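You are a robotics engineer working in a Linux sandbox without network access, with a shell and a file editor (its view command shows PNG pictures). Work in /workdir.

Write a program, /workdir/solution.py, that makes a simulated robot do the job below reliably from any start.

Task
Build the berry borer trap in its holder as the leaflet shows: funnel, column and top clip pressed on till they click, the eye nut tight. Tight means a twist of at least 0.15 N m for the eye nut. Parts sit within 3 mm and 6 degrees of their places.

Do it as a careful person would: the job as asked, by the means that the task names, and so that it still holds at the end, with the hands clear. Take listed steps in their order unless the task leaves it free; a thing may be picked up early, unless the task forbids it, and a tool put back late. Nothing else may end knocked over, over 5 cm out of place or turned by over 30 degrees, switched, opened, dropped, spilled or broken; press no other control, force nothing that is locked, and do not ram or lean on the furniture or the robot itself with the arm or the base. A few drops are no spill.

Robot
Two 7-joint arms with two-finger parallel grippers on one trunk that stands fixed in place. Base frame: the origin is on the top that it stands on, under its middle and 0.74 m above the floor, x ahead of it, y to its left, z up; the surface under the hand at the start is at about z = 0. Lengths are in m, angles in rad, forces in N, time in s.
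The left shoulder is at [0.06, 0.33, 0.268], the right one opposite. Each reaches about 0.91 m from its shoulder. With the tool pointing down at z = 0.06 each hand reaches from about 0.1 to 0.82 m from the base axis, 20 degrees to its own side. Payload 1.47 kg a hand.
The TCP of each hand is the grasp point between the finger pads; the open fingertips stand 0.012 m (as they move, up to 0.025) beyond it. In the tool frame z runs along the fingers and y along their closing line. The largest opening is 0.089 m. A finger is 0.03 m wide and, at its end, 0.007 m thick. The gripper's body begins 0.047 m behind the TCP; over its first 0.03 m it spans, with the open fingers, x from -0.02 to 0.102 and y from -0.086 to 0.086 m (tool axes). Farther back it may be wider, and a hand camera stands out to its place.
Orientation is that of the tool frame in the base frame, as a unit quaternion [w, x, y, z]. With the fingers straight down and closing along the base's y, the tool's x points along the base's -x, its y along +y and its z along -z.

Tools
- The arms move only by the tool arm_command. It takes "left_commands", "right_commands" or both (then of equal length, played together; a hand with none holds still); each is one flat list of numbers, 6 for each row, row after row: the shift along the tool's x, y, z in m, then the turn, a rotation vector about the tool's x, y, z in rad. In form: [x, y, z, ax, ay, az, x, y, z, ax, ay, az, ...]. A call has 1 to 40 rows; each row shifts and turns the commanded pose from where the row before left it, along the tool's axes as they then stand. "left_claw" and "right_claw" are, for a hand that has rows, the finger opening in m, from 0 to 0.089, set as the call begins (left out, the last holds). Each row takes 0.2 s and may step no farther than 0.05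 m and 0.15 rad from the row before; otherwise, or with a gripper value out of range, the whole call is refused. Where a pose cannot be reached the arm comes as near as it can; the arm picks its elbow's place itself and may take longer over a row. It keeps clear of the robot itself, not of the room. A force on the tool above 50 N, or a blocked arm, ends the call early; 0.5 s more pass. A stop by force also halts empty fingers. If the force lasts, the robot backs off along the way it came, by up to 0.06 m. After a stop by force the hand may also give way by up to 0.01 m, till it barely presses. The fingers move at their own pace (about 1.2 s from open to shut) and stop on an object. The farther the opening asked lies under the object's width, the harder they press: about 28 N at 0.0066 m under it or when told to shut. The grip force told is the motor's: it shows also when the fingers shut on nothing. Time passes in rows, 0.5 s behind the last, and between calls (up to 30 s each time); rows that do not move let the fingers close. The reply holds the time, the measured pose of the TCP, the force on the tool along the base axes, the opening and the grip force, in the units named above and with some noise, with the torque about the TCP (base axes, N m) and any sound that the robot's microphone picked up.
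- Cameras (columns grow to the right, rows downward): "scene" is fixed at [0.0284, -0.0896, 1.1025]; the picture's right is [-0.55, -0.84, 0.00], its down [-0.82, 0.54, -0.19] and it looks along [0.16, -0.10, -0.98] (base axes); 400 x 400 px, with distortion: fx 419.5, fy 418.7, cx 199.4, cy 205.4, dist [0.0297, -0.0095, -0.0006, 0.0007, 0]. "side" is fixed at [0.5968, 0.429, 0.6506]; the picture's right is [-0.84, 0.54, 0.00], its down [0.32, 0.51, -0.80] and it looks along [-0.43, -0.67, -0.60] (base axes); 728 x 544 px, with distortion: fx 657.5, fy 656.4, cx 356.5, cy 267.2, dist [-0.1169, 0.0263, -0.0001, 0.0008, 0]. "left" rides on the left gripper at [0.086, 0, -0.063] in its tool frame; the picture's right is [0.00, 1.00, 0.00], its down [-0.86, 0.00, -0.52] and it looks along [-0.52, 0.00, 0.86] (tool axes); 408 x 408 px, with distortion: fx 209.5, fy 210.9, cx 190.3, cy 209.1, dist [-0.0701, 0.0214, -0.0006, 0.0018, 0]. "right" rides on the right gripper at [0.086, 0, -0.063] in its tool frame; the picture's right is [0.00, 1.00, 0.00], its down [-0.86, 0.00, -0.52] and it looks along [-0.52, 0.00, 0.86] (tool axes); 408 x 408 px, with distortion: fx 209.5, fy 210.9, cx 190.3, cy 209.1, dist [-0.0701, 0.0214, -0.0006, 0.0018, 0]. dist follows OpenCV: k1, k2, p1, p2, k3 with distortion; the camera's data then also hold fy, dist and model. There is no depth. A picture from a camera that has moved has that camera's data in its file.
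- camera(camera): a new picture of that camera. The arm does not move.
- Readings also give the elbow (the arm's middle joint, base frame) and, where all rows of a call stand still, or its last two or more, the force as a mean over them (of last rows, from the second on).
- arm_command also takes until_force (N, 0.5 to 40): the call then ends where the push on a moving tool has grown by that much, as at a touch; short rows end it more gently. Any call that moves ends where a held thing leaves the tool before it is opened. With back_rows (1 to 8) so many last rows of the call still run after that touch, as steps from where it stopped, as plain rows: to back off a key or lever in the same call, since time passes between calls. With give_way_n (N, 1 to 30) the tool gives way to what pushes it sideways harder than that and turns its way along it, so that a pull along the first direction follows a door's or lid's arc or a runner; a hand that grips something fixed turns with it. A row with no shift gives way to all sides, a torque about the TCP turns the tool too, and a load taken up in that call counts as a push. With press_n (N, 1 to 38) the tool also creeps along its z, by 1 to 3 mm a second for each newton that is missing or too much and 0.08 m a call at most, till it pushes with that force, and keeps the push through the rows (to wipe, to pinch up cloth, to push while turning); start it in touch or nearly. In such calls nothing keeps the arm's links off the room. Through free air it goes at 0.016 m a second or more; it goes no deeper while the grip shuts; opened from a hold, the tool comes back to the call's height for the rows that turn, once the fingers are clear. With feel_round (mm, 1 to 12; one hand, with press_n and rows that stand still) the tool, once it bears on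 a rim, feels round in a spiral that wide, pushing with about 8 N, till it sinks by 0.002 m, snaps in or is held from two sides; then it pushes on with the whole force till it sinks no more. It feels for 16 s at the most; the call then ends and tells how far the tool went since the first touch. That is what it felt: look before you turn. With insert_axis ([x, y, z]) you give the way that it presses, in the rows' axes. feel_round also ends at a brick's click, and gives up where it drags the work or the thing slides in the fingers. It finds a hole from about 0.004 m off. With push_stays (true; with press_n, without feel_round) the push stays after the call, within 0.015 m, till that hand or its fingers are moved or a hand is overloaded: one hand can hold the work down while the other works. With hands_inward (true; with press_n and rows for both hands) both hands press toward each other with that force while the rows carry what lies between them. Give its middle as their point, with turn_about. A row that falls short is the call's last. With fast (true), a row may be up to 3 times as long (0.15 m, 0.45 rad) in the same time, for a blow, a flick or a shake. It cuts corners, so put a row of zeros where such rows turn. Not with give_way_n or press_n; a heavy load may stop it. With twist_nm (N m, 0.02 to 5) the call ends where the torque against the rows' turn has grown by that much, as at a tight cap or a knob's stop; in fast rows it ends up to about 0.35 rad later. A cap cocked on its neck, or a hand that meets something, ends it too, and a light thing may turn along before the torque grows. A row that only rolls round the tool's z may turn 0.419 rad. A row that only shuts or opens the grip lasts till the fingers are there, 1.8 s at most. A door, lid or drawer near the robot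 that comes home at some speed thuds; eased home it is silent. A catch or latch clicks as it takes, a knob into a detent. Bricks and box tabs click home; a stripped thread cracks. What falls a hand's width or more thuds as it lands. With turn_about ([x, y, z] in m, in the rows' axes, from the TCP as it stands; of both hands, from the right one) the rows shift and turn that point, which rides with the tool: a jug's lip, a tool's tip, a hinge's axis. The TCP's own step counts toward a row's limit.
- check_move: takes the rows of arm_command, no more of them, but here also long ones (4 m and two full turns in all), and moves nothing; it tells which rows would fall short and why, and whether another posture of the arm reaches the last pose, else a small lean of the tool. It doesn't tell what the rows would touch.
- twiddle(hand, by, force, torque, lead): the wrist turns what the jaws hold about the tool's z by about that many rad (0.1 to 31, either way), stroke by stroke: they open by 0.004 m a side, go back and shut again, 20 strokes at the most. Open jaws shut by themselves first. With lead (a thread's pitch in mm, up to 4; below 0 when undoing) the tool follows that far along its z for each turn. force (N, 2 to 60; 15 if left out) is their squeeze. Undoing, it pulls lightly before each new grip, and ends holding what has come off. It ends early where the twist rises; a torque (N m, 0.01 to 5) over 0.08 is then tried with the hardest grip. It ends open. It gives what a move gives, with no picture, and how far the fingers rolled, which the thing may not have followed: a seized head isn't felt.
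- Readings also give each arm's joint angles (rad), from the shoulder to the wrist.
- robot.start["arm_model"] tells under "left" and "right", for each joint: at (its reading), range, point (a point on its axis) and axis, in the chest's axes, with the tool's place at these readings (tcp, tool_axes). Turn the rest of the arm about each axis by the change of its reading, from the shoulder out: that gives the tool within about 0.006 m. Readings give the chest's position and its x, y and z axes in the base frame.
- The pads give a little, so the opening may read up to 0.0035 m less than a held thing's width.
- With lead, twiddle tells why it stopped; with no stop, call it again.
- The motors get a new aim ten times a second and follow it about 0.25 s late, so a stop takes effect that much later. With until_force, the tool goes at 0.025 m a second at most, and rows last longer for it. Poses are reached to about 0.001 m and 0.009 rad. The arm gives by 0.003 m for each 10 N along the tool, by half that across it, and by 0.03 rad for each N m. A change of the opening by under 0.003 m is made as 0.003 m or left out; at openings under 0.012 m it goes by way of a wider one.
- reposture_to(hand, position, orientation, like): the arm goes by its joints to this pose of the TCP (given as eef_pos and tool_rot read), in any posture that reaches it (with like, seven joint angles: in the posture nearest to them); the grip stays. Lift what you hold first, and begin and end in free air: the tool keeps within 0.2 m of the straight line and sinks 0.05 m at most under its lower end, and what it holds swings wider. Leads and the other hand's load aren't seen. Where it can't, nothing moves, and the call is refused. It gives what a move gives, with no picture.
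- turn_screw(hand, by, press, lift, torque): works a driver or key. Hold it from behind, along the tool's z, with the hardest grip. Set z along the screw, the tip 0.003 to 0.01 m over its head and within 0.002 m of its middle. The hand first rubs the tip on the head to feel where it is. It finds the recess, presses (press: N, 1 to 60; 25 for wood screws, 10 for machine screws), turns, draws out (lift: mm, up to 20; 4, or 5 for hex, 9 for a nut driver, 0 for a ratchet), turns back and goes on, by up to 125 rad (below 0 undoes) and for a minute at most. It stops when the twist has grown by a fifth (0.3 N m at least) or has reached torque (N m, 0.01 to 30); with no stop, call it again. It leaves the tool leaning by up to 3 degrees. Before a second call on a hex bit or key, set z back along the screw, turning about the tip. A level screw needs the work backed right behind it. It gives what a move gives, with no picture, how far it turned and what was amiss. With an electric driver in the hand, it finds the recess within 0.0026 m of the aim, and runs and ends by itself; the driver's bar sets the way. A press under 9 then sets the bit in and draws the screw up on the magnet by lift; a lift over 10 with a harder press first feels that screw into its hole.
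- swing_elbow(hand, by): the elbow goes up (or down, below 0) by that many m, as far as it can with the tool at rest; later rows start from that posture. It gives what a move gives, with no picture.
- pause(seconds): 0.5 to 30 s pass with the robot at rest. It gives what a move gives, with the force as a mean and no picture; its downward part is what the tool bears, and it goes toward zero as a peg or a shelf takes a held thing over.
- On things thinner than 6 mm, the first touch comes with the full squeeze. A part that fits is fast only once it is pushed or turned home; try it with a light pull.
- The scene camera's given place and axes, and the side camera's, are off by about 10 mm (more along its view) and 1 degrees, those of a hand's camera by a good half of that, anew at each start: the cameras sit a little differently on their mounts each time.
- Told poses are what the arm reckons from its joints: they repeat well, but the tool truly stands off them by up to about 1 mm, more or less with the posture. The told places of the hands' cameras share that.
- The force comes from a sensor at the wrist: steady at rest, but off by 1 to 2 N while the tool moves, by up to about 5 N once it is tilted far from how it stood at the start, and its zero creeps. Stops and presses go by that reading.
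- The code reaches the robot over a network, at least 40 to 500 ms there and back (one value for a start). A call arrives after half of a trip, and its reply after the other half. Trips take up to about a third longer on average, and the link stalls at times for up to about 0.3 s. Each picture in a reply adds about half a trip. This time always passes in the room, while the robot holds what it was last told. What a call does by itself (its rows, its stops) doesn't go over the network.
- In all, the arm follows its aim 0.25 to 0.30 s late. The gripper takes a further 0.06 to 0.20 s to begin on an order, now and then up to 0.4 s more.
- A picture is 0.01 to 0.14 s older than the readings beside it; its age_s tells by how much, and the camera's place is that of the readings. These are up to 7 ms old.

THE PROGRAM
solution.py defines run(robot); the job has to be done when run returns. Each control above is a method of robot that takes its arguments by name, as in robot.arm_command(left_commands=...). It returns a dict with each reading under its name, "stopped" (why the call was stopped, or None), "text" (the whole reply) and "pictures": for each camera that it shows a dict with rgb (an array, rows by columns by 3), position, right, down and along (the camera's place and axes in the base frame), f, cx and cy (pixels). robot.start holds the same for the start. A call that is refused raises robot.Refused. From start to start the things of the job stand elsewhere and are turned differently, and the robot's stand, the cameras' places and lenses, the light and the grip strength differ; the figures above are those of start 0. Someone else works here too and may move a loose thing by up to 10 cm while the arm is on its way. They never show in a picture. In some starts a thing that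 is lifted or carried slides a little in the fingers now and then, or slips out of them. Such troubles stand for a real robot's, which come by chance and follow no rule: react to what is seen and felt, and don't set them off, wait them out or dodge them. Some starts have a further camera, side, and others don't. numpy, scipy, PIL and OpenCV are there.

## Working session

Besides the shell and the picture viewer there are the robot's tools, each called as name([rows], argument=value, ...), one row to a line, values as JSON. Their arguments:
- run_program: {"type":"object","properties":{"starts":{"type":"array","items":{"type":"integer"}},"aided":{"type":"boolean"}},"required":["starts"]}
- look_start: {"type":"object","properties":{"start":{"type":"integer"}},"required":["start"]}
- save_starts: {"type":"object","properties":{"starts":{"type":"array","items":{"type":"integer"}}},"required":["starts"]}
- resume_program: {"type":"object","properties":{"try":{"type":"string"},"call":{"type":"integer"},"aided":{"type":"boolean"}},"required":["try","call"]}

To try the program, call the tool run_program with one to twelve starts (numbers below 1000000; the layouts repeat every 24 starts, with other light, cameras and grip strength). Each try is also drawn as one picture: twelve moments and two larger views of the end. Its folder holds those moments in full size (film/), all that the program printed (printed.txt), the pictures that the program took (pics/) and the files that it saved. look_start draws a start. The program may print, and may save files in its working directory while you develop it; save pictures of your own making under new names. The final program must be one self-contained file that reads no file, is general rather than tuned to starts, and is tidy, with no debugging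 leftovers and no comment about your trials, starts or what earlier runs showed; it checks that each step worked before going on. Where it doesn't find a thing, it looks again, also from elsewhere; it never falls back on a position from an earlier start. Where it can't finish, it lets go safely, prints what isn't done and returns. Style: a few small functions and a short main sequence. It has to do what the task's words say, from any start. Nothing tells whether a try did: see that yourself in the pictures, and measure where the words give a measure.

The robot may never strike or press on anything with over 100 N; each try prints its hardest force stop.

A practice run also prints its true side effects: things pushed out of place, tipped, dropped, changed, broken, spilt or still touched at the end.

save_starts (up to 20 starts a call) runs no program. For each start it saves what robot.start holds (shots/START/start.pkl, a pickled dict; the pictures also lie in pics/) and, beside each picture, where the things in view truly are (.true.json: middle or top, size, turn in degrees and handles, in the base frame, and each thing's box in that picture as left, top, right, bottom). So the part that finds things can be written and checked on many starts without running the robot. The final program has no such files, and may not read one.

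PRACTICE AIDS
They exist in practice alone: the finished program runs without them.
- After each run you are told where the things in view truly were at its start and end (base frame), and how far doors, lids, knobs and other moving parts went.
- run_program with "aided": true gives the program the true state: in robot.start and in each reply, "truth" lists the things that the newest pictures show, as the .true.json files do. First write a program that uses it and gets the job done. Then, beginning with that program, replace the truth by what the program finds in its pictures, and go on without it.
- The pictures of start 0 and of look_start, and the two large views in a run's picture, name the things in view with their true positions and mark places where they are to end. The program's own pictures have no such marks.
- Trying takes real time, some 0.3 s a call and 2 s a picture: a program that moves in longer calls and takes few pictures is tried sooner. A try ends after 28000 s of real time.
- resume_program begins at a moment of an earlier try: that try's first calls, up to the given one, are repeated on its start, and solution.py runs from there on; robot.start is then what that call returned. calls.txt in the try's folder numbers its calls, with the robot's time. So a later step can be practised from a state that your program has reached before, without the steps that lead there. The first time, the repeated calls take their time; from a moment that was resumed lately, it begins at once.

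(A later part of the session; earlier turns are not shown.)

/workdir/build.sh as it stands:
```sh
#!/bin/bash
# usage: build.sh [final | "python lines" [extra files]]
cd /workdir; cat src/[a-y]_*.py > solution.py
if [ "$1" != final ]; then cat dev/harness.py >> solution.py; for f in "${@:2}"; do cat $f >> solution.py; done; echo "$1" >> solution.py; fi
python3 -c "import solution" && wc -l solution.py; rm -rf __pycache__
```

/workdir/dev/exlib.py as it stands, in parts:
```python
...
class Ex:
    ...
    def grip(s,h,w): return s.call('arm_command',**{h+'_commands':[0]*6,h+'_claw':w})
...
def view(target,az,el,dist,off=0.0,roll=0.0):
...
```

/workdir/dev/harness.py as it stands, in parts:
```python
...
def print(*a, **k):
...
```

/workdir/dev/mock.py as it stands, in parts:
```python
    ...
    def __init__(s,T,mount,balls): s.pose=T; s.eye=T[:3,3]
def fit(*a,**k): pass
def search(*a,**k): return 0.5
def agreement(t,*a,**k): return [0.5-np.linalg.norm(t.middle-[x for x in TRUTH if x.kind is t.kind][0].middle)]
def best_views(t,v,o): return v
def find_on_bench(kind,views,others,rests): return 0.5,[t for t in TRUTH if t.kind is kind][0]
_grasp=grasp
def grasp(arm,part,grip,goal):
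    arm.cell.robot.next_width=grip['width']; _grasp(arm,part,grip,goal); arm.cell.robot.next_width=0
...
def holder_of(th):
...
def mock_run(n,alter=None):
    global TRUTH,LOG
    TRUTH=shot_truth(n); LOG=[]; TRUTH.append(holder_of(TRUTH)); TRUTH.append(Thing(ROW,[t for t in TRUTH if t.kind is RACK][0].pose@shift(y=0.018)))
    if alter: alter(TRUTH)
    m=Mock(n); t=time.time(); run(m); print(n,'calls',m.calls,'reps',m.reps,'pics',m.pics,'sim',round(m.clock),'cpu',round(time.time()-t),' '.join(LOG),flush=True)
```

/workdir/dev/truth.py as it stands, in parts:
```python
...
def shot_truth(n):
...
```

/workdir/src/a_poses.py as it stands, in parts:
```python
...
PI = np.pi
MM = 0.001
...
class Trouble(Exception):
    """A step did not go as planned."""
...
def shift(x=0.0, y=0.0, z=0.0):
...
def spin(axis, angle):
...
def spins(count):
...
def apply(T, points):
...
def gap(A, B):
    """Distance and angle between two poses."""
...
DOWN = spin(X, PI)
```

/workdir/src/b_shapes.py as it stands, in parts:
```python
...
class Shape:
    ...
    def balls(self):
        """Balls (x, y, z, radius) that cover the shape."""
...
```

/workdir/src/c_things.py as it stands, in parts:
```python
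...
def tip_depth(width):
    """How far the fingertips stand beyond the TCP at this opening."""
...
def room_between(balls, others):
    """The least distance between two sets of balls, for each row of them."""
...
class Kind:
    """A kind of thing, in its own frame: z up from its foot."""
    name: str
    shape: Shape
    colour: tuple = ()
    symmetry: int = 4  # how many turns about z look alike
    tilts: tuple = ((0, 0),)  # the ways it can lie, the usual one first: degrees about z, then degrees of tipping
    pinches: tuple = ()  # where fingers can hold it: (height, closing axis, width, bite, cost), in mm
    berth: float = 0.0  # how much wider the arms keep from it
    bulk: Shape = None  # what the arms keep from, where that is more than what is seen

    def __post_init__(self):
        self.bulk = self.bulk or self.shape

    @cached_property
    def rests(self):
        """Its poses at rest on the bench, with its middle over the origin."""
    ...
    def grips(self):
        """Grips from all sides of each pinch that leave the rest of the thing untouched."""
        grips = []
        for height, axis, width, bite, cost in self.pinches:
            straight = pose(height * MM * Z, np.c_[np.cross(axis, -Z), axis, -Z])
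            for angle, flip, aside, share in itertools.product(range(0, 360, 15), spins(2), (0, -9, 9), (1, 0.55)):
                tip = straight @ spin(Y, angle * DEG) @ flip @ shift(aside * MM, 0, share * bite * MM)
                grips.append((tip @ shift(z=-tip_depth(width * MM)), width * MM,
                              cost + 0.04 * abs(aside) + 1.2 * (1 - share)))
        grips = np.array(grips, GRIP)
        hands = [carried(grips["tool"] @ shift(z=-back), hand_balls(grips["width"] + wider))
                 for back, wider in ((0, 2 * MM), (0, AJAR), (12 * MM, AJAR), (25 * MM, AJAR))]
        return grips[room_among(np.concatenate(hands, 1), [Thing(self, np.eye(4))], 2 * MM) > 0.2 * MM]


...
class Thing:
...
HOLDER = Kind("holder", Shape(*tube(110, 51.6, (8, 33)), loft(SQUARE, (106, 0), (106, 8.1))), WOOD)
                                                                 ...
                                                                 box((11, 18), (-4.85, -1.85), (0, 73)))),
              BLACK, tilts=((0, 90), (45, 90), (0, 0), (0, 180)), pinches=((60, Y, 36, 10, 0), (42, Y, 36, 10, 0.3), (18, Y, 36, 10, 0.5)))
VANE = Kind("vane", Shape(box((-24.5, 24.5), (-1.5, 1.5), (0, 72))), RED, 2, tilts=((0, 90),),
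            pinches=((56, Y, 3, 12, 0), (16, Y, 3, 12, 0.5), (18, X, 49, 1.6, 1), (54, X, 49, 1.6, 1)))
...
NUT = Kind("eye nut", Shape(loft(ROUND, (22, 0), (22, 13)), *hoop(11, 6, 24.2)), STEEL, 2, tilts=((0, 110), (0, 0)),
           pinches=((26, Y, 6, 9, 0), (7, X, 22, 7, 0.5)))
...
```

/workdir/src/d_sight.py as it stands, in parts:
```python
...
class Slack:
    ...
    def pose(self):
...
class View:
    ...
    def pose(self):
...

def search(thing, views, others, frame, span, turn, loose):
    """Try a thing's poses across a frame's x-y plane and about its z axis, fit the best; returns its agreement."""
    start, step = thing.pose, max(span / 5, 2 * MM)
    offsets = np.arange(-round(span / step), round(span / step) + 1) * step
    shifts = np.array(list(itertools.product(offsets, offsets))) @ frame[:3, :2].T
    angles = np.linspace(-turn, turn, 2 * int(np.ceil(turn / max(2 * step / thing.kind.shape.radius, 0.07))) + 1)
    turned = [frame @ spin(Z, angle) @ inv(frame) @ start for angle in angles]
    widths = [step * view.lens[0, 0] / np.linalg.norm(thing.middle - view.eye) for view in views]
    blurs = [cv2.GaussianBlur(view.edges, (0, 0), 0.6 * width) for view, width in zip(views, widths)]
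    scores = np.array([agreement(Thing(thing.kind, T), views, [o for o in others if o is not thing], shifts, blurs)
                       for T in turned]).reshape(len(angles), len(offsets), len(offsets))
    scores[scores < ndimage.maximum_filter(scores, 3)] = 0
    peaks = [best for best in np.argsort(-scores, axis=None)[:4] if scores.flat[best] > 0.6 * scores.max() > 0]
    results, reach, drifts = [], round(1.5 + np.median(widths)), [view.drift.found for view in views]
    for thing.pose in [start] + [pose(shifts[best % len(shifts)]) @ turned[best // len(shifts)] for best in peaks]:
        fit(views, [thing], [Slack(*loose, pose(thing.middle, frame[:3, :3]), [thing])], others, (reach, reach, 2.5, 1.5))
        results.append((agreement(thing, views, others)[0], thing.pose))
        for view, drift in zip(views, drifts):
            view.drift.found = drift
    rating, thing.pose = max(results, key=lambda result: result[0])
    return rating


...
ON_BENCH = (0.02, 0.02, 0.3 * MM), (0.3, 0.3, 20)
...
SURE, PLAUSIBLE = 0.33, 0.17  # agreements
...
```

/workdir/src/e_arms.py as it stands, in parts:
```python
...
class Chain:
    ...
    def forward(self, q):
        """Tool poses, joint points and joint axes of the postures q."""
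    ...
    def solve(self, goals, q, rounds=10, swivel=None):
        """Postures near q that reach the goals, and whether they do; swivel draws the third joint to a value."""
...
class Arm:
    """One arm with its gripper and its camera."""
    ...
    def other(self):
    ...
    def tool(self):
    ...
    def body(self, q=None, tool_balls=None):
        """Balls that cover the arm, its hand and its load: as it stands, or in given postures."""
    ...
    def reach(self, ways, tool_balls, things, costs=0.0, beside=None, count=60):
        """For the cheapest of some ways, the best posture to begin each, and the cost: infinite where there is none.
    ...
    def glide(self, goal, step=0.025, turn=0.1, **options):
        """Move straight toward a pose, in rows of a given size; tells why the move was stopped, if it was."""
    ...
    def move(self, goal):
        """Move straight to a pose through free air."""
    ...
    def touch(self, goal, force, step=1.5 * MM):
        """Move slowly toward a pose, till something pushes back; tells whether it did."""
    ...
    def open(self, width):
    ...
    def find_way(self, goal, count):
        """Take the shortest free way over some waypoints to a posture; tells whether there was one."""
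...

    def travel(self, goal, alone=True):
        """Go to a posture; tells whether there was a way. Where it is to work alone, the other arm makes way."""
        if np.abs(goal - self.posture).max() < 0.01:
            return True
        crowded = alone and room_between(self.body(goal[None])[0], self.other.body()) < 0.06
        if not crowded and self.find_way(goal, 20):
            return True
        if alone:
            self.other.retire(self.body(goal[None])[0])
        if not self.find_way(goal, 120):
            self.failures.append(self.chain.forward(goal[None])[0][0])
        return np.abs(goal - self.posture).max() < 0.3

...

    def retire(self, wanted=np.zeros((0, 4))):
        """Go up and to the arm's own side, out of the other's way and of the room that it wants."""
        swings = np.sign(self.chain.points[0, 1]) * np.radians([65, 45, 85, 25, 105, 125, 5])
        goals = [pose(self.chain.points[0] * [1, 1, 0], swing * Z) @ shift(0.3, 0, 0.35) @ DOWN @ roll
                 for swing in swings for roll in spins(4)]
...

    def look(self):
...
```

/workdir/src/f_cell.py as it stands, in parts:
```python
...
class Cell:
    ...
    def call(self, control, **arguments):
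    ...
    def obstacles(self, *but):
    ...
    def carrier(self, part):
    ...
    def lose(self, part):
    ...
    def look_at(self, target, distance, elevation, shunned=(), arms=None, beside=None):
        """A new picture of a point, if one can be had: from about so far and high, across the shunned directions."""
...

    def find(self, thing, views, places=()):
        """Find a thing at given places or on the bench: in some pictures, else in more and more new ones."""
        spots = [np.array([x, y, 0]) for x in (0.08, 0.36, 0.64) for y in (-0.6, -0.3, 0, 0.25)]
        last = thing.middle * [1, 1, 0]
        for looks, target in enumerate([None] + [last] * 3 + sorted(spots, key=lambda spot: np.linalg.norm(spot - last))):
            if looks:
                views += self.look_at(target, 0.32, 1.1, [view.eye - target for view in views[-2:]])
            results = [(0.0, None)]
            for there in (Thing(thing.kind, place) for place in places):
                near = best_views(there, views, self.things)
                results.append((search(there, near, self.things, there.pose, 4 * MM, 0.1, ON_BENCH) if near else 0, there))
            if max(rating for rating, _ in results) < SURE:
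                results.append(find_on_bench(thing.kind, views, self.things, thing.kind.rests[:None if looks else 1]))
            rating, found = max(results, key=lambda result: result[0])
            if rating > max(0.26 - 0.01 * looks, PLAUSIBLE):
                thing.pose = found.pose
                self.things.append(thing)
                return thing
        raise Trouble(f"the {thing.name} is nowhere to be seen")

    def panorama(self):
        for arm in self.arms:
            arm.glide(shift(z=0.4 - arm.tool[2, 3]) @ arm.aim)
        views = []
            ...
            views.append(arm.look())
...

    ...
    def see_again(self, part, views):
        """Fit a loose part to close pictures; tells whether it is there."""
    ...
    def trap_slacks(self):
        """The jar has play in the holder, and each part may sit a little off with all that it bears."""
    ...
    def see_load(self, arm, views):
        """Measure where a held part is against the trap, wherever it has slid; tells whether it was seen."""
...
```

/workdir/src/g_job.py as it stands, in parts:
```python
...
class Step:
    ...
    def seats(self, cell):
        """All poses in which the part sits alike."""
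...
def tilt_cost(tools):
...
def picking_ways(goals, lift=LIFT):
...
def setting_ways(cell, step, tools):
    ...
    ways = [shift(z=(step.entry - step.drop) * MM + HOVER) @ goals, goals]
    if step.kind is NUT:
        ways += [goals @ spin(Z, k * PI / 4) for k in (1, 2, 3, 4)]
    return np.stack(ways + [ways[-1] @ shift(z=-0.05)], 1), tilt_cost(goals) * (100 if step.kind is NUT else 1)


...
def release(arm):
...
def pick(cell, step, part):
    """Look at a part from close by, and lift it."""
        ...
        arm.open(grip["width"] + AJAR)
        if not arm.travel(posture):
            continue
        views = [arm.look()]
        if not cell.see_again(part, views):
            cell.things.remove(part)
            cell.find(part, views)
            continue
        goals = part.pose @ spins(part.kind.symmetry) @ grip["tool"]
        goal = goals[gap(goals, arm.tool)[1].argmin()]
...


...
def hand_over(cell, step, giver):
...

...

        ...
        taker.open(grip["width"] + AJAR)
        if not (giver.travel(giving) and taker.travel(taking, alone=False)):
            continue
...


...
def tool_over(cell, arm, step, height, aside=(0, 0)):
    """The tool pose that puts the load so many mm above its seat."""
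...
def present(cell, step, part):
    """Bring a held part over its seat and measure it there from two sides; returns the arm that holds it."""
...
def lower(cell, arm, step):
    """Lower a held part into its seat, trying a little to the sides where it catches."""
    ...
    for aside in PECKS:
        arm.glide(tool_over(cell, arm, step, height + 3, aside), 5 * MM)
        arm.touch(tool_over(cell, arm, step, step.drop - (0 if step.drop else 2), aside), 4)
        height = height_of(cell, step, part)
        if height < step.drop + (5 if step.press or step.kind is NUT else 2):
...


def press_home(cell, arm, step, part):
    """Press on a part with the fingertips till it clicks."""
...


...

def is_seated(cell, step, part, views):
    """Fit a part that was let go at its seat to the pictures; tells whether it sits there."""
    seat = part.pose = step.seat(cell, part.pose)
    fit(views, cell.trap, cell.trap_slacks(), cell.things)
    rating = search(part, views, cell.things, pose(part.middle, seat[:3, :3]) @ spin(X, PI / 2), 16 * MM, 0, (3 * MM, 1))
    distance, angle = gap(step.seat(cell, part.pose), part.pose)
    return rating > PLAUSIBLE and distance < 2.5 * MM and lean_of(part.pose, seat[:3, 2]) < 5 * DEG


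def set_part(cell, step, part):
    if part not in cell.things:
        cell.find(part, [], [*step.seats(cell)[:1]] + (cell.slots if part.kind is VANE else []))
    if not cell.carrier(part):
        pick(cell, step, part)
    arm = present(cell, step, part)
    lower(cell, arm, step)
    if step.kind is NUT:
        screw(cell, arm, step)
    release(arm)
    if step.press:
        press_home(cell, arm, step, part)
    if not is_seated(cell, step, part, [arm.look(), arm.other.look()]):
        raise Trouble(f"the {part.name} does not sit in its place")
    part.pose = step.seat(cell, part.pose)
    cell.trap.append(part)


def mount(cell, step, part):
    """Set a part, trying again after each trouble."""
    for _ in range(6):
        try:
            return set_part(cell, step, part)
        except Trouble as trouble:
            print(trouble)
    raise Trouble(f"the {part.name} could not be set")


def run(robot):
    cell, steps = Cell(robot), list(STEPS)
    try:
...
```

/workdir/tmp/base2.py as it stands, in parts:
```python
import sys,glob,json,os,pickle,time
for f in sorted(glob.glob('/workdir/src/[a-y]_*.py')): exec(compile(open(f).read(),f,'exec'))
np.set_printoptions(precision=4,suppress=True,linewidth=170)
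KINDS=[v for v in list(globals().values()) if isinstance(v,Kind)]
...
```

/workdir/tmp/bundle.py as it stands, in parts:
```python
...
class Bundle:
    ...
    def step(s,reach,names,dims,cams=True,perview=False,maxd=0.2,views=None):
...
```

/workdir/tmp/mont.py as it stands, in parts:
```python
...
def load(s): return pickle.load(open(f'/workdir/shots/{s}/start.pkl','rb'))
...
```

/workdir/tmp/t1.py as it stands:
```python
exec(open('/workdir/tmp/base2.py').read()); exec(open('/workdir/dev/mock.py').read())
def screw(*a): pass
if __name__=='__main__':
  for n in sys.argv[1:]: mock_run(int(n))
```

View /tmp/a.png

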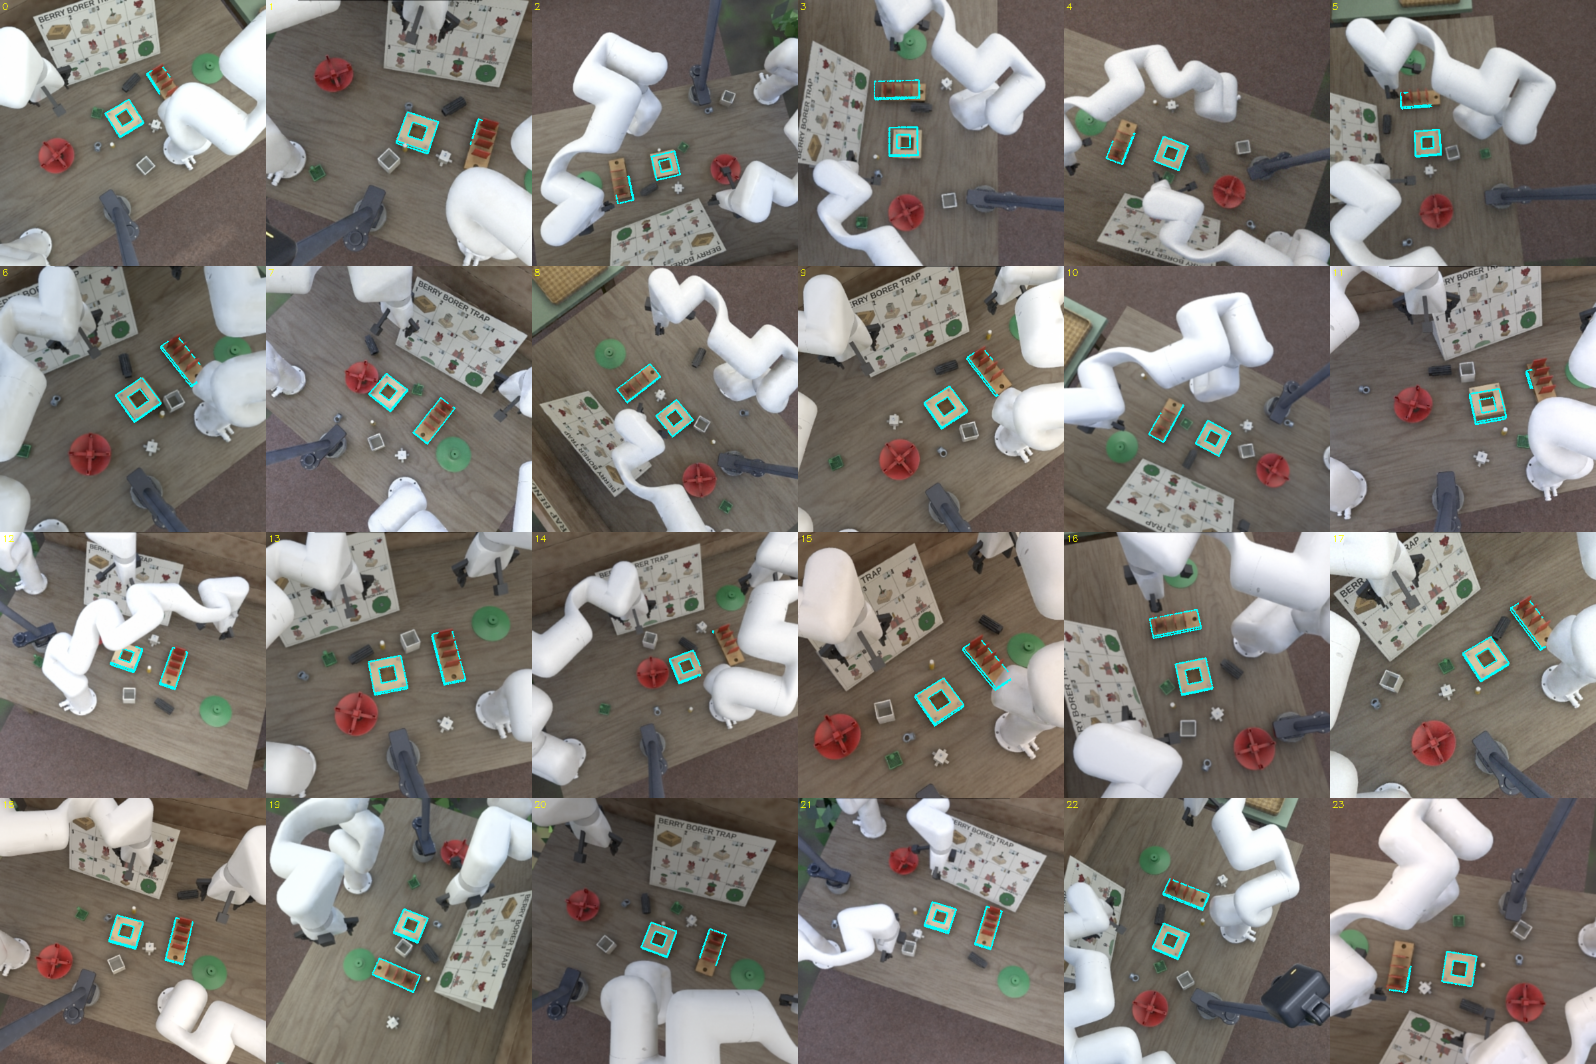

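```bash
cd /workdir && cat > tmp/ed.py <<'E'
def sub(p,a,b):
    s=open(p).read(); assert s.count(a)==1,(p,a,s.count(a)); open(p,'w').write(s.replace(a,b))
def between_(p,a,b,new):
    s=open(p).read(); assert s.count(a)==1,(p,a,s.count(a)); i=s.index(a); j=s.index(b,i+1) if b else len(s); open(p,'w').write(s[:i]+new+s[j:])
A,B,C,D,E,F,G=['/workdir/src/'+f for f in 'a_poses.py b_shapes.py c_things.py d_sight.py e_arms.py f_cell.py g_job.py'.split()]
E
python3 - <<'EOF'
exec(open('tmp/ed.py').read())
between_(E,'    def travel(self','    def retire(','''    def travel(self, goal, way=()):
        """Go to a posture; tells whether it got there. The other arm makes room for work along a way from there."""
        if len(way):
            wanted = self.body(self.chain.solve(way, np.tile(goal, (len(way), 1)))[0]).reshape(-1, 4)
            if room_between(wanted, self.other.body()) < 0.012:
                self.other.retire(wanted)
        if np.abs(goal - self.posture).max() < 0.01 or self.find_way(goal, 20):
            return True
        if len(way):
            self.other.retire(wanted)
        if not self.find_way(goal, 120):
            self.failures.append(self.chain.forward(goal[None])[0][0])
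        return np.abs(goal - self.posture).max() < 0.3

    def go_to_any(self, ways, costs=0.0, beside=None, tool_balls=None):
        """Go to the beginning of the most convenient of some ways; tells which, or None.

        The other arm makes room, unless the ways are to lead past given balls.
        """
        tool_balls = self.tool_balls() if tool_balls is None else tool_balls
        for count in (40, 400)[:1 + (len(ways) > 40)]:
            q, totals = self.reach(ways, tool_balls, self.cell.obstacles(self.load), costs, beside, count)
            for best in np.argsort(totals)[:min(2, np.isfinite(totals).sum())]:
                if self.travel(q[best], ways[best] if beside is None else ()):
                    return best
        return None

''')
sub(G,'''        if not arm.travel(posture):
''','''        if not arm.travel(posture, picking_ways(part.pose @ grip["tool"])):
''')
sub(G,'''        if not (giver.travel(giving) and taker.travel(taking, alone=False)):''','''        if not (giver.travel(giving, giver.chain.forward(giving[None])[0]) and taker.travel(taking)):''')
sub(C,'''(height, closing axis, width, bite, cost), in mm''','''(x, z, closing axis, width, bite, cost), in mm''')
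sub(C,'''        for height, axis, width, bite, cost in self.pinches:
            straight = pose(height * MM * Z, np.c_[np.cross(axis, -Z), axis, -Z])''','''        for x, z, axis, width, bite, cost in self.pinches:
            straight = pose((x * MM, 0, z * MM), np.c_[np.cross(axis, -Z), axis, -Z])''')
import re
s=open(C).read()
s=re.sub(r'\((\d+(?:\.\d+)?), ([XY]), (\d)',r'(0, \1, \2, \3',s); open(C,'w').write(s)
sub(C,'''BLACK, tilts=((0, 90), (45, 90), (0, 0), (0, 180)), pinches=((0, 60, Y, 36, 10, 0), (0, 42, Y, 36, 10, 0.3), (0, 18, Y, 36, 10, 0.5)))''',
'''BLACK, tilts=((0, 90), (45, 90), (0, 0), (0, 180)),
              pinches=((0, 60, Y, 36, 10, 0), (0, 42, Y, 36, 10, 0.3), (0, 18, Y, 36, 10, 0.5), (15, 30, Y, 9.7, 2.3, 1.5)))''')
sub('dev/mock.py','''TRUTH=shot_truth(n); LOG=[]; TRUTH.append(holder_of(TRUTH));''','''TRUTH=shot_truth(n); LOG=[]; TRUTH.append(Thing(HOLDER,pickle.load(open('/workdir/dev/holders.pkl','rb'))[n%24][0]));''')
EOF
grep -n "pinches" src/c_things.py | cut -c1-200
cat > tmp/t3.py <<'E'
exec(open('/workdir/tmp/base2.py').read()); exec(open('/workdir/dev/mock.py').read())
def screw(*a): pass
import cProfile,pstats
for k in KINDS:
    if k.pinches: print(k.name,len(k.grips),end='; ')
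cProfile.run('mock_run(3)','/tmp/prof'); pstats.Stats('/tmp/prof').sort_stats('cumtime').print_stats(28)
E
export OMP_NUM_THREADS=1 OPENBLAS_NUM_THREADS=1; python3 tmp/t3.py | cut -c1-150
```

```text
61:    pinches: tuple = ()  # where fingers can hold it: (x, z, closing axis, width, bite, cost), in mm
78:        for x, z, axis, width, bite, cost in self.pinches:
119:           tilts=((0, 0), (0, 90), (0, 180)), pinches=((0, 50, Y, 50, 14, 0), (0, 14, Y, 50, 14, 0.5)))
122:                GREEN, tilts=((0, 0), (0, 102)), pinches=((0, 70, Y, 13, 8, 0), (0, 30, Y, 6, 10, 0.5), (0, 4.5, Y, 42, 8, 1)))
128:              RED, tilts=((0, 0), (0, 52), (0, 180)), pinches=((0, 60, Y, 17, 8.5, 0), (0, 7, Y, 57, 6, 0.5)))
132:              pinches=((0, 60, Y, 36, 10, 0), (0, 42, Y, 36, 10, 0.3), (0, 18, Y, 36, 10, 0.5), (15, 30, Y, 9.7, 2.3, 1.5)))
134:            pinches=((0, 56, Y, 3, 12, 0), (0, 16, Y, 3, 12, 0.5), (0, 18, X, 49, 1.6, 1), (0, 54, X, 49, 1.6, 1)))
139:            tilts=((0, 0), (0, 90), (0, 180)), pinches=((0, 37, Y, 16, 7, 0), (0, 10, Y, 16, 7, 0.5)))
142:            WHITE, tilts=((0, 0), (0, 112), (45, 90)), pinches=((0, 22, Y, 31, 12, 0), (0, 48, Y, 6, 8, 0.8)))
144:            tilts=((0, 0), (0, 152), (0, 180)), pinches=((0, 27, Y, 30, 5.5, 0),))
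146:           pinches=((0, 26, Y, 6, 9, 0), (0, 7, X, 22, 7, 0.5)))
catch jar 392; lift strainer 616; funnel 184; column 704; vane 952; lure vial 542; top clip 260; rain roof 68; eye nut 244; 3 calls 279 reps 131 pics 
Sun Jan  3 15:08:22 2027    /tmp/prof

         8139187 function calls (8136312 primitive calls) in 56.694 seconds

   Ordered by: cumulative time
   List reduced from 479 to 28 due to restriction <28>

   ncalls  tottime  percall  cumtime  percall filename:lineno(function)
        1    0.000    0.000   56.694   56.694 {built-in method builtins.exec}
        1    0.000    0.000   56.694   56.694 <string>:1(<module>)
        1    0.000    0.000   56.694   56.694 <string>:54(mock_run)
        1    0.000    0.000   56.687   56.687 /workdir/src/g_job.py:334(run)
       12    0.000    0.000   55.462    4.622 /workdir/src/g_job.py:324(mount)
       12    0.001    0.000   55.462    4.622 /workdir/src/g_job.py:306(set_part)
      122    0.083    0.001   35.389    0.290 /workdir/src/e_arms.py:123(reach)
       12    0.001    0.000   32.927    2.744 /workdir/src/g_job.py:127(pick)
       12    0.003    0.000   30.827    2.569 /workdir/src/g_job.py:85(plan_pick)
     1398    1.313    0.001   21.820    0.016 /workdir/src/c_things.py:34(room_among)
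       29    0.002    0.000   21.277    0.734 /workdir/src/g_job.py:56(setting_costs)
       12    0.001    0.000   21.233    1.769 /workdir/src/g_job.py:235(present)
     1149    0.065    0.000   20.149    0.018 /workdir/src/e_arms.py:114(room)
    63/57    0.002    0.000   16.740    0.294 /workdir/src/e_arms.py:270(go_to_any)
     6748   10.039    0.001   16.522    0.002 /workdir/src/c_things.py:25(room_between)
    23606    3.547    0.000   15.485    0.001 /workdir/src/b_shapes.py:71(box_distance)
       28    0.146    0.005   14.029    0.501 /workdir/src/f_cell.py:35(look_at)
       24    0.001    0.000   13.341    0.556 /workdir/src/g_job.py:219(watch)
     1324    1.315    0.001   12.785    0.010 /workdir/src/e_arms.py:36(solve)
   192804   12.233    0.000   12.233    0.000 {method 'reduce' of 'numpy.ufunc' objects}
    76/67    0.002    0.000   11.451    0.171 /workdir/src/e_arms.py:256(travel)
       78    0.168    0.002   10.407    0.133 /workdir/src/e_arms.py:225(find_way)
    34909    0.034    0.000    8.232    0.000 {method 'max' of 'numpy.ndarray' objects}
      876    0.004    0.000    8.173    0.009 /workdir/src/e_arms.py:229(room_at)
     1035    0.046    0.000    7.921    0.008 /workdir/src/e_arms.py:194(way_is_free)
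        5    0.005    0.001    7.028    1.406 /workdir/src/g_job.py:74(takers)
      117    0.024    0.000    6.705    0.057 /workdir/src/e_arms.py:52(postures)
```

```bash
cd /workdir && python3 - <<'EOF'
exec(open('tmp/ed.py').read())
sub(D,'''def search(thing, views, others, frame, span, turn, loose):
    """Try a thing's poses across a frame's x-y plane and about its z axis, fit the best; returns its agreement."""''','''def search(thing, views, others, frame, span, turn, loose, trust=1.0):
    """Try a thing's poses across a frame's x-y plane and about its z axis, fit the best; returns its agreement.

    Its present pose is preferred by the factor trust.
    """''')
sub(D,'''        results.append((agreement(thing, views, others)[0], thing.pose))
        for view''','''        results.append((agreement(thing, views, others)[0] * (1 if results else trust), thing.pose))
        for view''')
between_(F,'    def find(self','    def panorama(','''    def find(self, thing, views, places=()):
        """Find a thing at given places or on the bench: in some pictures, else in more and more new ones."""
        last = thing.middle * [1, 1, 0]
        spots = [np.array([x, y, 0]) for x in (0.08, 0.36, 0.64) for y in (-0.6, -0.3, 0, 0.25)]
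        targets = [last] * 3 + sorted(spots, key=lambda spot: np.linalg.norm(spot - last))
        for looks in range(len(targets)):
            results = [(0.0, None)]
            for there in (Thing(thing.kind, place) for place in places):
                near = best_views(there, views, self.things)
                results.append((search(there, near, self.things, there.pose, 4 * MM, 0, ON_BENCH) if near else 0, there))
            if max(rating for rating, _ in results) < SURE:
                results.append(find_on_bench(thing.kind, views, self.things, thing.kind.rests[:None if looks else 1]))
            rating, found = max(results, key=lambda result: result[0])
            likely = rating > max(0.26 - 0.01 * looks, PLAUSIBLE)
            if likely and len(best_views(found, views, self.things)) > 1:
                thing.pose = found.pose
                self.things.append(thing)
                return thing
            target = found.middle if likely else targets.pop(0)
            views += self.look_at(target, 0.32, 1.1, [view.eye - target for view in views[-2:]])
        raise Trouble(f"the {thing.name} is nowhere to be seen")

''')
sub(G,'''        if not cell.see_again(part, views):
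            cell.things.remove(part)
            cell.find(part, views)
            continue
''','''        if not cell.see_again(part, views):
            cell.lose(part)
''')
sub(G,'''        views = [arm.look()]
        if not cell.see_again(part, views):''','''        if not cell.see_again(part, [arm.look()]):''')
sub(G,'''        arm.glide(tool_over(cell, arm, step, height + 3, aside), 5 * MM)
    arm.glide(tool_over(cell, arm, step, step.entry + 25)''','''        arm.glide(tool_over(cell, arm, step, height + 3, aside), 5 * MM)
        cell.see_load(arm, [arm.look(), arm.other.look()])
    arm.glide(tool_over(cell, arm, step, step.entry + 25)''')
between_(G,'def is_seated(','def mount(','''def is_seated(cell, step, part, views):
    """Fit a part that was let go at its seat to the pictures; tells whether it sits there."""
    seat = part.pose = step.seat(cell, part.pose)
    fit(views, cell.trap, cell.trap_slacks(), cell.things)
    upright = pose(part.middle, seat[:3, :3]) @ spin(X, PI / 2)
    rating = search(part, views, cell.things, upright, 16 * MM, 0, (3 * MM, 1), trust=1.2)
    return rating > PLAUSIBLE and gap(step.seat(cell, part.pose), part.pose)[0] < 2.5 * MM


def check_seat(cell, step, part):
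    """Make sure that a part sits in its place, looking from more sides while it does not seem to."""
    views, middle = [arm.look() for arm in cell.arms], part.middle
    for looks in range(3):
        if looks:
            views += cell.look_at(middle, 0.19, 0.5, [views[-1].eye - middle])
        if is_seated(cell, step, part, views):
            return
    cell.lose(part)


def set_part(cell, step, part):
    if part not in cell.things:
        cell.find(part, [], [*step.seats(cell)[:1]] + (cell.slots if part.kind is VANE else []))
    if not cell.carrier(part) and gap(step.seat(cell, part.pose), part.pose)[0] > 2.5 * MM:
        pick(cell, step, part)
    if cell.carrier(part):
        arm = present(cell, step, part)
        lower(cell, arm, step)
        release(arm)
    if step.press:
        press_home(cell, step, part)
    if step.kind is NUT:
        screw(cell, step, part)
    check_seat(cell, step, part)
    part.pose = step.seat(cell, part.pose)
    cell.trap.append(part)


''')
sub(G,'for _ in range(6):','for _ in range(10):')
between_(G,'def press_home(','def is_seated(','''def nearest_arm(cell, part):
    return min(cell.arms, key=lambda arm: np.linalg.norm(arm.tool[:3, 3] - apply(part.pose, 0.1 * Z)))


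def press_home(cell, step, part):
    """Press on a part with the fingertips till it clicks."""
    arm = nearest_arm(cell, part)
    height, width = np.array(step.press) * MM
    goals = part.pose @ spins(4) @ shift(z=height) @ DOWN @ shift(z=-tip_depth(width))
    arm.open(width)
    best = arm.go_to_any(np.stack([shift(z=0.02) @ goals, shift(z=3 * MM) @ goals], 1))
    if best is None:
        raise Trouble(f"no hand can press on the {part.name}")
    arm.touch(shift(z=-6 * MM) @ goals[best], 4)
    cell.call("arm_command", **{f"{arm.hand}_commands": [0.0] * 6 * 12}, press_n=38)
    arm.move(shift(z=0.05) @ goals[best])


def screw(cell, step, part):
    """Turn the nut down the stud by half turns till it is tight."""
    raise Trouble("not yet")


''')
sub(G,'''    if step.kind is NUT:
        ways += [goals @ spin(Z, k * PI / 4) for k in (1, 2, 3, 4)]
    return np.stack(ways + [ways[-1] @ shift(z=-0.05)], 1), tilt_cost(goals) * (100 if step.kind is NUT else 1)
''','''    return np.stack(ways + [goals @ shift(z=-0.05)], 1), tilt_cost(goals)
''')
sub('dev/mock.py','def fit(*a,**k): pass','''def fit(*a,**k): pass
_travel=Arm.travel
def _t(s,*a,**k):
    t=time.time(); r=_travel(s,*a,**k)
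    if not r or time.time()-t>8: LOG.append(f"[{'slow' if r else 'FAIL'} {sys._getframe(2).f_code.co_name} {time.time()-t:.0f}]")
    return r
Arm.travel=_t''')
sub('dev/mock.py','def best_views(t,v,o): return v','def best_views(t,v,o): return v*2')
EOF
export OMP_NUM_THREADS=1 OPENBLAS_NUM_THREADS=1; ./build.sh "DEV['stop']=11; DEV['resume']=('020_start1',3)"; (nohup python3 tmp/t1.py 0 1 2 3 52 $(seq 5 23) > /tmp/mock1.txt 2>&1 &)
```

```text
1513 solution.py
```

resume_program(try="020_start1", call=127)

```text
start 1: the program ran to its end; ended at 647 s after 207 calls; force stops 0; side effects: none; picture: runs/021_start1/film.png
truly, at the start (base frame, m): catch jar middle [0.177, 0.011, 0.031], turned -22.0 degrees; lift strainer middle [0.057, 0.216, 0.039], turned 144.0 degrees; trap vane middle [0.307, -0.252, 0.04], turned -87.0 degrees; trap vane middle [0.343, -0.25, 0.04], turned -87.0 degrees; trap vane middle [0.379, -0.249, 0.04], turned -87.0 degrees; trap vane middle [0.415, -0.247, 0.04], turned -87.0 degrees; lure vial middle [0.241, -0.018, 0.026], turned 30.0 degrees; rain roof middle [0.307, -0.48, 0.016], turned 66.0 degrees; trap funnel middle [0.387, 0.308, 0.038], turned -46.0 degrees; slotted column middle [0.444, -0.117, 0.018], turned 145.0 degrees; top clip middle [0.262, -0.15, 0.029], turned -2.0 degrees; eye nut middle [0.391, 0.028, 0.008], turned 109.0 degrees; leaflet middle [0.636, -0.017, 0.133], turned -79.0 degrees
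truly, at the end (base frame, m): catch jar middle [0.308, -0.038, 0.039], turned -87.0 degrees; lift strainer middle [0.307, -0.038, 0.051], turned 4.0 degrees; trap vane middle [0.306, -0.001, 0.146], turned -87.0 degrees; trap vane middle [0.345, -0.035, 0.146], turned 3.0 degrees; trap vane middle [0.31, -0.075, 0.146], turned -87.0 degrees; trap vane middle [0.271, -0.04, 0.146], turned -178.0 degrees; lure vial middle [0.241, -0.018, 0.026], turned 30.0 degrees; rain roof middle [0.307, -0.48, 0.016], turned 66.0 degrees; trap funnel middle [0.308, -0.038, 0.098], turned -87.0 degrees; slotted column middle [0.308, -0.038, 0.153], turned -87.0 degrees; top clip middle [0.262, -0.15, 0.029], turned -2.0 degrees; eye nut middle [0.391, 0.028, 0.008], turned 109.0 degrees
no hand can get at the lure vial
no hand can get at the lure vial
no hand can get at the lure vial
no hand can get at the lure vial
no hand can get at the lure vial
no hand can get at the lure vial
no hand can get at the lure vial
no hand can get at the lure vial
no hand can get at the lure vial
no hand can get at the lure vial
Stopped: the lure vial could not be set. Not done: lure vial, top clip, rain roof, eye nut.
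```

```bash
cd /workdir; awk '/STEP 4/{f=1} f' runs/021_start1/trace.txt | grep "STEP\|CASE\|lower\|!!\|REF" | cut -c1-200; cat /tmp/mock1.txt | uniq -c | cut -c1-330
```

```text
== STEP 4 vane after call 185 clock 364 cpu 25
   CASE 6 again vane: True ratings [0.43] moved [0.6, -1.0, 0.0] turned [-0.0, 0.0, 0.1] cpu 0.2
   CASE 7 load vane: True ratings [0.44] moved [0.8, -0.1, 0.3] turned [-0.0, -0.4, 0.1] cpu 0.5
   CASE 8 load vane: True ratings [0.51] moved [-0.0, -0.1, -0.0] turned [0.0, 0.6, 0.4] cpu 0.8
204 arm_co L lower {'rows': '2:[0.2, -0.2, 6.7][-0.0, -0.6, 0.3]'} t395 p[269.7, -38.9, 254.2] w2.9 F[0.1, 0.4, 0.3] 
205 arm_co L lower>touch {'until_force': 4, 'rows': '40:[0.0, 0.0, 58.9][-0.0, -0.0, 0.1]'} t404 p[270.0, -38.8, 193.8] w2.9 F[0.1, 0.4, 0.5] 
206 arm_co L lower>touch {'until_force': 4, 'rows': '12:[-0.1, 0.2, 17.6][-0.1, -0.1, 0.3]'} t407 p[270.5, -38.7, 177.9] w2.9 F[-0.1, 0.3, 1.1] stopped in row 12 (left hand): FORCE
   CASE 9 seated vane: True ratings [0.47] moved [-0.3, 0.3, 0.7] turned [-0.0, -0.2, -0.1] cpu 0.3
== STEP 5 vane after call 210 clock 409 cpu 29
   CASE 10 again vane: True ratings [0.45] moved [0.5, -0.5, 0.0] turned [0.0, 0.0, 0.1] cpu 0.1
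   CASE 11 load vane: True ratings [0.52] moved [-0.2, 0.4, -0.5] turned [-0.0, -0.2, -0.2] cpu 0.6
   CASE 12 load vane: True ratings [0.5] moved [-0.1, 0.1, 0.3] turned [-0.3, -0.1, 0.5] cpu 1.0
230 arm_co L lower {'rows': '2:[-0.1, -0.1, 7.3][-0.2, 0.1, 0.4]'} t450 p[310.1, -74.2, 253.8] w2.9 F[0.0, 0.3, 0.3] 
231 arm_co L lower>touch {'until_force': 4, 'rows': '40:[-0.3, -0.4, 59.9][0.0, 0.0, 0.1]'} t459 p[310.1, -74.4, 194.3] w2.9 F[0.0, 0.4, 0.4] 
232 arm_co L lower>touch {'until_force': 4, 'rows': '12:[-0.2, -0.2, 18.0][0.1, -0.0, 0.1]'} t462 p[310.4, -74.5, 178.1] w2.9 F[-0.4, 0.7, 3.2] 
   CASE 13 seated vane: True ratings [0.47] moved [0.2, -0.6, 1.3] turned [0.0, 0.0, 0.2] cpu 0.3
== STEP 6 vane after call 236 clock 465 cpu 39
   CASE 14 again vane: True ratings [0.46] moved [0.5, -1.1, 0.0] turned [-0.0, 0.0, 0.1] cpu 0.1
   CASE 15 load vane: True ratings [0.44] moved [-1.3, 0.1, -0.4] turned [-0.3, 0.3, -0.1] cpu 0.6
   CASE 16 load vane: True ratings [0.52] moved [0.0, -0.1, 0.5] turned [0.7, -0.0, -0.8] cpu 0.9
259 arm_co L lower {'rows': '2:[-0.4, -0.2, 6.9][0.7, 0.0, -1.1]'} t506 p[346.3, -34.9, 253.6] w2.9 F[-0.4, 0.6, 0.3] 
260 arm_co L lower>touch {'until_force': 4, 'rows': '40:[0.3, 0.4, 59.9][0.0, 0.1, 0.0]'} t515 p[345.9, -34.7, 193.9] w2.9 F[-0.1, 0.6, 0.2] 
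261 arm_co L lower>touch {'until_force': 4, 'rows': '12:[0.1, 0.2, 18.0][0.0, 0.1, 0.0]'} t518 p[346.2, -34.9, 178.5] w2.9 F[-0.3, 0.6, 1.1] stopped in row 12 (left hand): FORCE
   CASE 17 seated vane: True ratings [0.42] moved [0.4, 0.6, -0.7] turned [-0.0, 0.1, 0.0] cpu 0.3
== STEP 7 vane after call 265 clock 521 cpu 49
   REFUSED reposture_to left pick>travel it found no way there; nothing moved
   REFUSED reposture_to left pick>travel it found no way there; nothing moved
   REFUSED reposture_to left pick>travel it found no way there; nothing moved
   REFUSED reposture_to left pick>travel it found no way there; nothing moved
   REFUSED reposture_to left pick>travel it found no way there; nothing moved
   REFUSED reposture_to left pick>travel it found no way there; nothing moved
   REFUSED reposture_to left pick>travel it found no way there; nothing moved
   REFUSED reposture_to left pick>travel it found no way there; nothing moved
   REFUSED reposture_to left pick>travel it found no way there; nothing moved
   REFUSED reposture_to left pick>travel it found no way there; nothing moved
   REFUSED reposture_to left pick>travel it found no way there; nothing moved
   REFUSED reposture_to left pick>travel it found no way there; nothing moved
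   REFUSED reposture_to left pick>travel it found no way there; nothing moved
   REFUSED reposture_to left pick>travel it found no way there; nothing moved
   REFUSED reposture_to left pick>travel it found no way there; nothing moved
   REFUSED reposture_to left pick>travel it found no way there; nothing moved
   CASE 18 again vane: True ratings [0.46] moved [0.7, -0.9, 0.0] turned [-0.0, 0.0, 0.2] cpu 0.1
   CASE 19 load vane: True ratings [0.49] moved [-0.5, 0.2, -0.4] turned [0.4, -0.3, 0.2] cpu 0.6
   CASE 20 load vane: True ratings [0.45] moved [0.3, -0.0, -0.3] turned [-0.3, -0.1, -0.1] cpu 0.9
300 arm_co L lower {'rows': '2:[-0.3, 0.2, 6.7][-0.2, 0.2, -0.1]'} t593 p[305.9, -0.0, 254.5] w2.9 F[-0.4, 0.7, 1.0] 
301 arm_co L lower>touch {'until_force': 4, 'rows': '40:[-0.2, -0.0, 59.9][0.0, 0.1, 0.1]'} t602 p[305.9, -0.2, 195.0] w2.9 F[-0.2, 0.6, 0.7] 
302 arm_co L lower>touch {'until_force': 4, 'rows': '12:[-0.1, 0.0, 18.0][0.0, 0.1, 0.1]'} t605 p[306.5, -0.8, 178.0] w2.9 F[-0.8, 1.5, 3.4] 
   CASE 21 seated vane: True ratings [0.3] moved [0.3, 0.1, 1.0] turned [0.0, 0.2, -0.3] cpu 0.4
== STEP 8 lure vial after call 306 clock 607 cpu 62
!! no hand can get at the lure vial
!! no hand can get at the lure vial
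!! no hand can get at the lure vial
!! no hand can get at the lure vial
!! no hand can get at the lure vial
!! no hand can get at the lure vial
!! no hand can get at the lure vial
!! no hand can get at the lure vial
!! no hand can get at the lure vial
!! no hand can get at the lure vial
!! Stopped: the lure vial could not be set. Not done: lure vial, top clip, rain roof, eye nut.
      1 0 calls 297 reps 143 pics 112 sim 637 cpu 75  jar:l30/30 iner:l0/0 nnel:l0/0 lumn:r15/105 lumn:l46/15c0.8 vane:r15/15 vane:r15/15 vane:r0/0 vane:r0/0 vial:r15/15 [FAIL look_at 5] clip:r30/30 roof:r0/0  nut:l5/105c0.9  nut:r67/0c0.7
     10 no hand can get at the lure vial
      1 Stopped: the lure vial could not be set. Not done: lure vial, top clip, rain roof, eye nut.
      1 1 calls 188 reps 85 pics 77 sim 421 cpu 176  jar:r0/0 [FAIL look_at 5] iner:l30/30 nnel:l0/0 [FAIL look_at 7] [FAIL look_at 7] lumn:r15/105 lumn:l63/15c0.7 vane:l0/0 [FAIL look_at 6] vane:l0/0 [FAIL retire 1] [FAIL retire 1] vane:l0/0 [FAIL retire 1] [FAIL retire 1] [FAIL look_at 1] [FAIL retire 1] [FAIL retire 2] vane:l
     10 no hand can get at the lure vial
      1 Stopped: the lure vial could not be set. Not done: lure vial, top clip, rain roof, eye nut.
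      1 2 calls 188 reps 91 pics 75 sim 416 cpu 125  jar:r0/0 iner:l0/0 nnel:l0/0 [FAIL look_at 6] [FAIL look_at 3] lumn:r30/60 [FAIL look_at 1] [FAIL look_at 1] [FAIL look_at 1] [FAIL look_at 1] vane:r15/15 vane:r0/0 vane:r0/0 vane:r0/0
      1 3 calls 272 reps 131 pics 108 sim 582 cpu 44  jar:r0/0c0.4 iner:r0/0 nnel:r0/0 lumn:l0/90c1.5 vane:r15/15 vane:r0/0 vane:r0/0 vane:r0/0 vial:r15/15 clip:r30/30 roof:r0/0  nut:r50/60c0.9
      1 52 calls 277 reps 127 pics 108 sim 603 cpu 91 [FAIL retire 1] [FAIL retire 1] [FAIL retire 1] [FAIL set_part 1] [FAIL set_part 2]  jar:l30/30 iner:l0/0 nnel:l0/0 [FAIL retire 1] [FAIL retire 1] [FAIL retire 2] [FAIL retire 1] [FAIL set_part 7] [FAIL retire 1] [FAIL retire 2] [FAIL retire 1] [FAIL retire 1] [FAIL set_part
      1 5 calls 269 reps 127 pics 108 sim 595 cpu 46  jar:l0/0 iner:r30/30 nnel:l0/0 [FAIL look_at 7] [FAIL look_at 3] lumn:r15/75 vane:r15/15 vane:r0/0 vane:r0/0 vane:r0/0 vial:r15/15 clip:r15/15 roof:r0/0 [FAIL retire 1] [FAIL retire 1]  nut:r50/60c0.9
      1 6 calls 287 reps 138 pics 110 sim 630 cpu 67  jar:l30/30 iner:l0/0 nnel:l0/0 lumn:r0/90c0.5 lumn:l47/15c0.5 [FAIL retire 0] [FAIL retire 0] [FAIL look_at 0] vane:l15/15c0.4 vane:l15/15 vane:l15/15 vane:r0/0 vial:r15/15 clip:l15/15 roof:r0/0 [FAIL look_at 5]  nut:r35/75c0.9
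      1 7 calls 275 reps 129 pics 110 sim 608 cpu 89  jar:l0/0 [FAIL look_at 5] iner:l0/0 [FAIL look_at 5] nnel:l0/0 [FAIL look_at 3] lumn:l30/60 vane:l0/0 [FAIL look_at 6] [FAIL retire 1] [FAIL retire 1] vane:l0/0 vane:l0/0 [FAIL look_at 7] vane:l0/0 [FAIL look_at 5] vial:l0/0 clip:l15/15 roof:l15/15c0.4  nut:r25/135c0.5  nut:l
      1 the funnel could not be passed to the other hand
      1 8 calls 296 reps 149 pics 106 sim 652 cpu 88 [FAIL retire 1]  jar:l0/0 [FAIL look_at 4] [FAIL look_at 1] iner:l30/30 [FAIL retire 1] [FAIL retire 2] nnel:r0/0 [FAIL retire 1] [FAIL retire 0] [FAIL retire 0] [FAIL retire 0] [FAIL present 2] [FAIL retire 0] [FAIL retire 0] [FAIL retire 0] [FAIL retire 0] [FAIL present 2] [
      1 9 calls 271 reps 126 pics 108 sim 589 cpu 48  jar:r30/30 [FAIL look_at 5] [FAIL look_at 5] iner:l0/0 nnel:l0/0 lumn:r30/60 vane:l15/15 vane:r15/15 vane:r0/0 vane:r0/0 vial:r0/0 clip:r0/0 roof:r0/0 [FAIL set_part 3]  nut:l35/75c0.9
     10 no hand can get at the eye nut
      1 Stopped: the eye nut could not be set. Not done: eye nut.
      1 10 calls 274 reps 133 pics 102 sim 609 cpu 139  jar:r15/15 [FAIL look_at 7] iner:l0/0 [FAIL look_at 3] [FAIL look_at 6] nnel:l0/0 [FAIL look_at 3] lumn:l30/120 lumn:r77/30c0.9 vane:r15/15 vane:l15/15 vane:l15/15 vane:r0/0 vial:r15/15 clip:l0/0 roof:r0/0 [FAIL retire 1] [FAIL retire 1]
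      1 11 calls 266 reps 124 pics 108 sim 579 cpu 40  jar:r0/0 iner:r30/30 nnel:r0/0 lumn:r30/60 vane:r0/0 vane:r0/0 vane:r0/0 vane:r0/0 vial:l15/15 clip:l0/0 roof:r0/0  nut:l50/60c0.9
      3 the lift strainer could not be picked
      1 the lift strainer could not be passed to the other hand
      1 12 calls 276 reps 125 pics 104 sim 584 cpu 251 [FAIL retire 1] [FAIL retire 1]  jar:r15/15 [FAIL retire 2] [FAIL retire 1] [FAIL set_part 8] [FAIL retire 1] [FAIL retire 2] [FAIL set_part 9] [FAIL retire 1] [FAIL retire 1] [FAIL set_part 4] [FAIL retire 2] [FAIL retire 1] [FAIL set_part 8] [FAIL retire 1] [FAIL retire 2]
      1 13 calls 260 reps 118 pics 105 sim 570 cpu 91  jar:r0/0 iner:r0/0 nnel:r0/0 lumn:r30/60 [FAIL look_at 7] [FAIL look_at 6] [FAIL look_at 6] [FAIL look_at 6] vane:l0/0 vane:l0/0 [FAIL retire 1] [FAIL retire 1] vane:l0/0 [FAIL retire 0] [FAIL retire 0] [FAIL look_at 0] [FAIL look_at 2] [FAIL look_at 2] [FAIL look_at 2] [FAI
      1 14 calls 287 reps 133 pics 112 sim 631 cpu 61  jar:l0/0 iner:l15/15 nnel:l0/0 lumn:r15/105c0.5 lumn:l32/30c0.6 vane:r15/15 vane:r15/15 vane:r0/0 vane:r0/0 vial:r30/30 clip:r0/0 [FAIL look_at 5] roof:r0/0 [FAIL look_at 5]  nut:l10/120c0.9  nut:r66/15c0.8
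      1 15 calls 287 reps 141 pics 108 sim 629 cpu 74  jar:r15/15 [FAIL look_at 7] iner:l0/0 [FAIL look_at 3] [FAIL look_at 6] nnel:l0/0 [FAIL look_at 6] lumn:r30/60 vane:l15/15 vane:l15/15 vane:l15/15c0.4 vane:r0/0 vial:r15/15 clip:l0/0 roof:r0/0  nut:l50/60c0.9
      1 16 calls 273 reps 124 pics 110 sim 587 cpu 65  jar:r15/15 [FAIL look_at 6] iner:l0/0 nnel:l0/0 [FAIL look_at 7] lumn:l30/120c0.5 [FAIL present 2] lumn:r66/15c0.6 vane:r15/15 vane:r0/0 vane:r0/0 vane:r0/0 vial:r15/15 clip:r0/0 roof:r0/0  nut:l50/60c0.9
```

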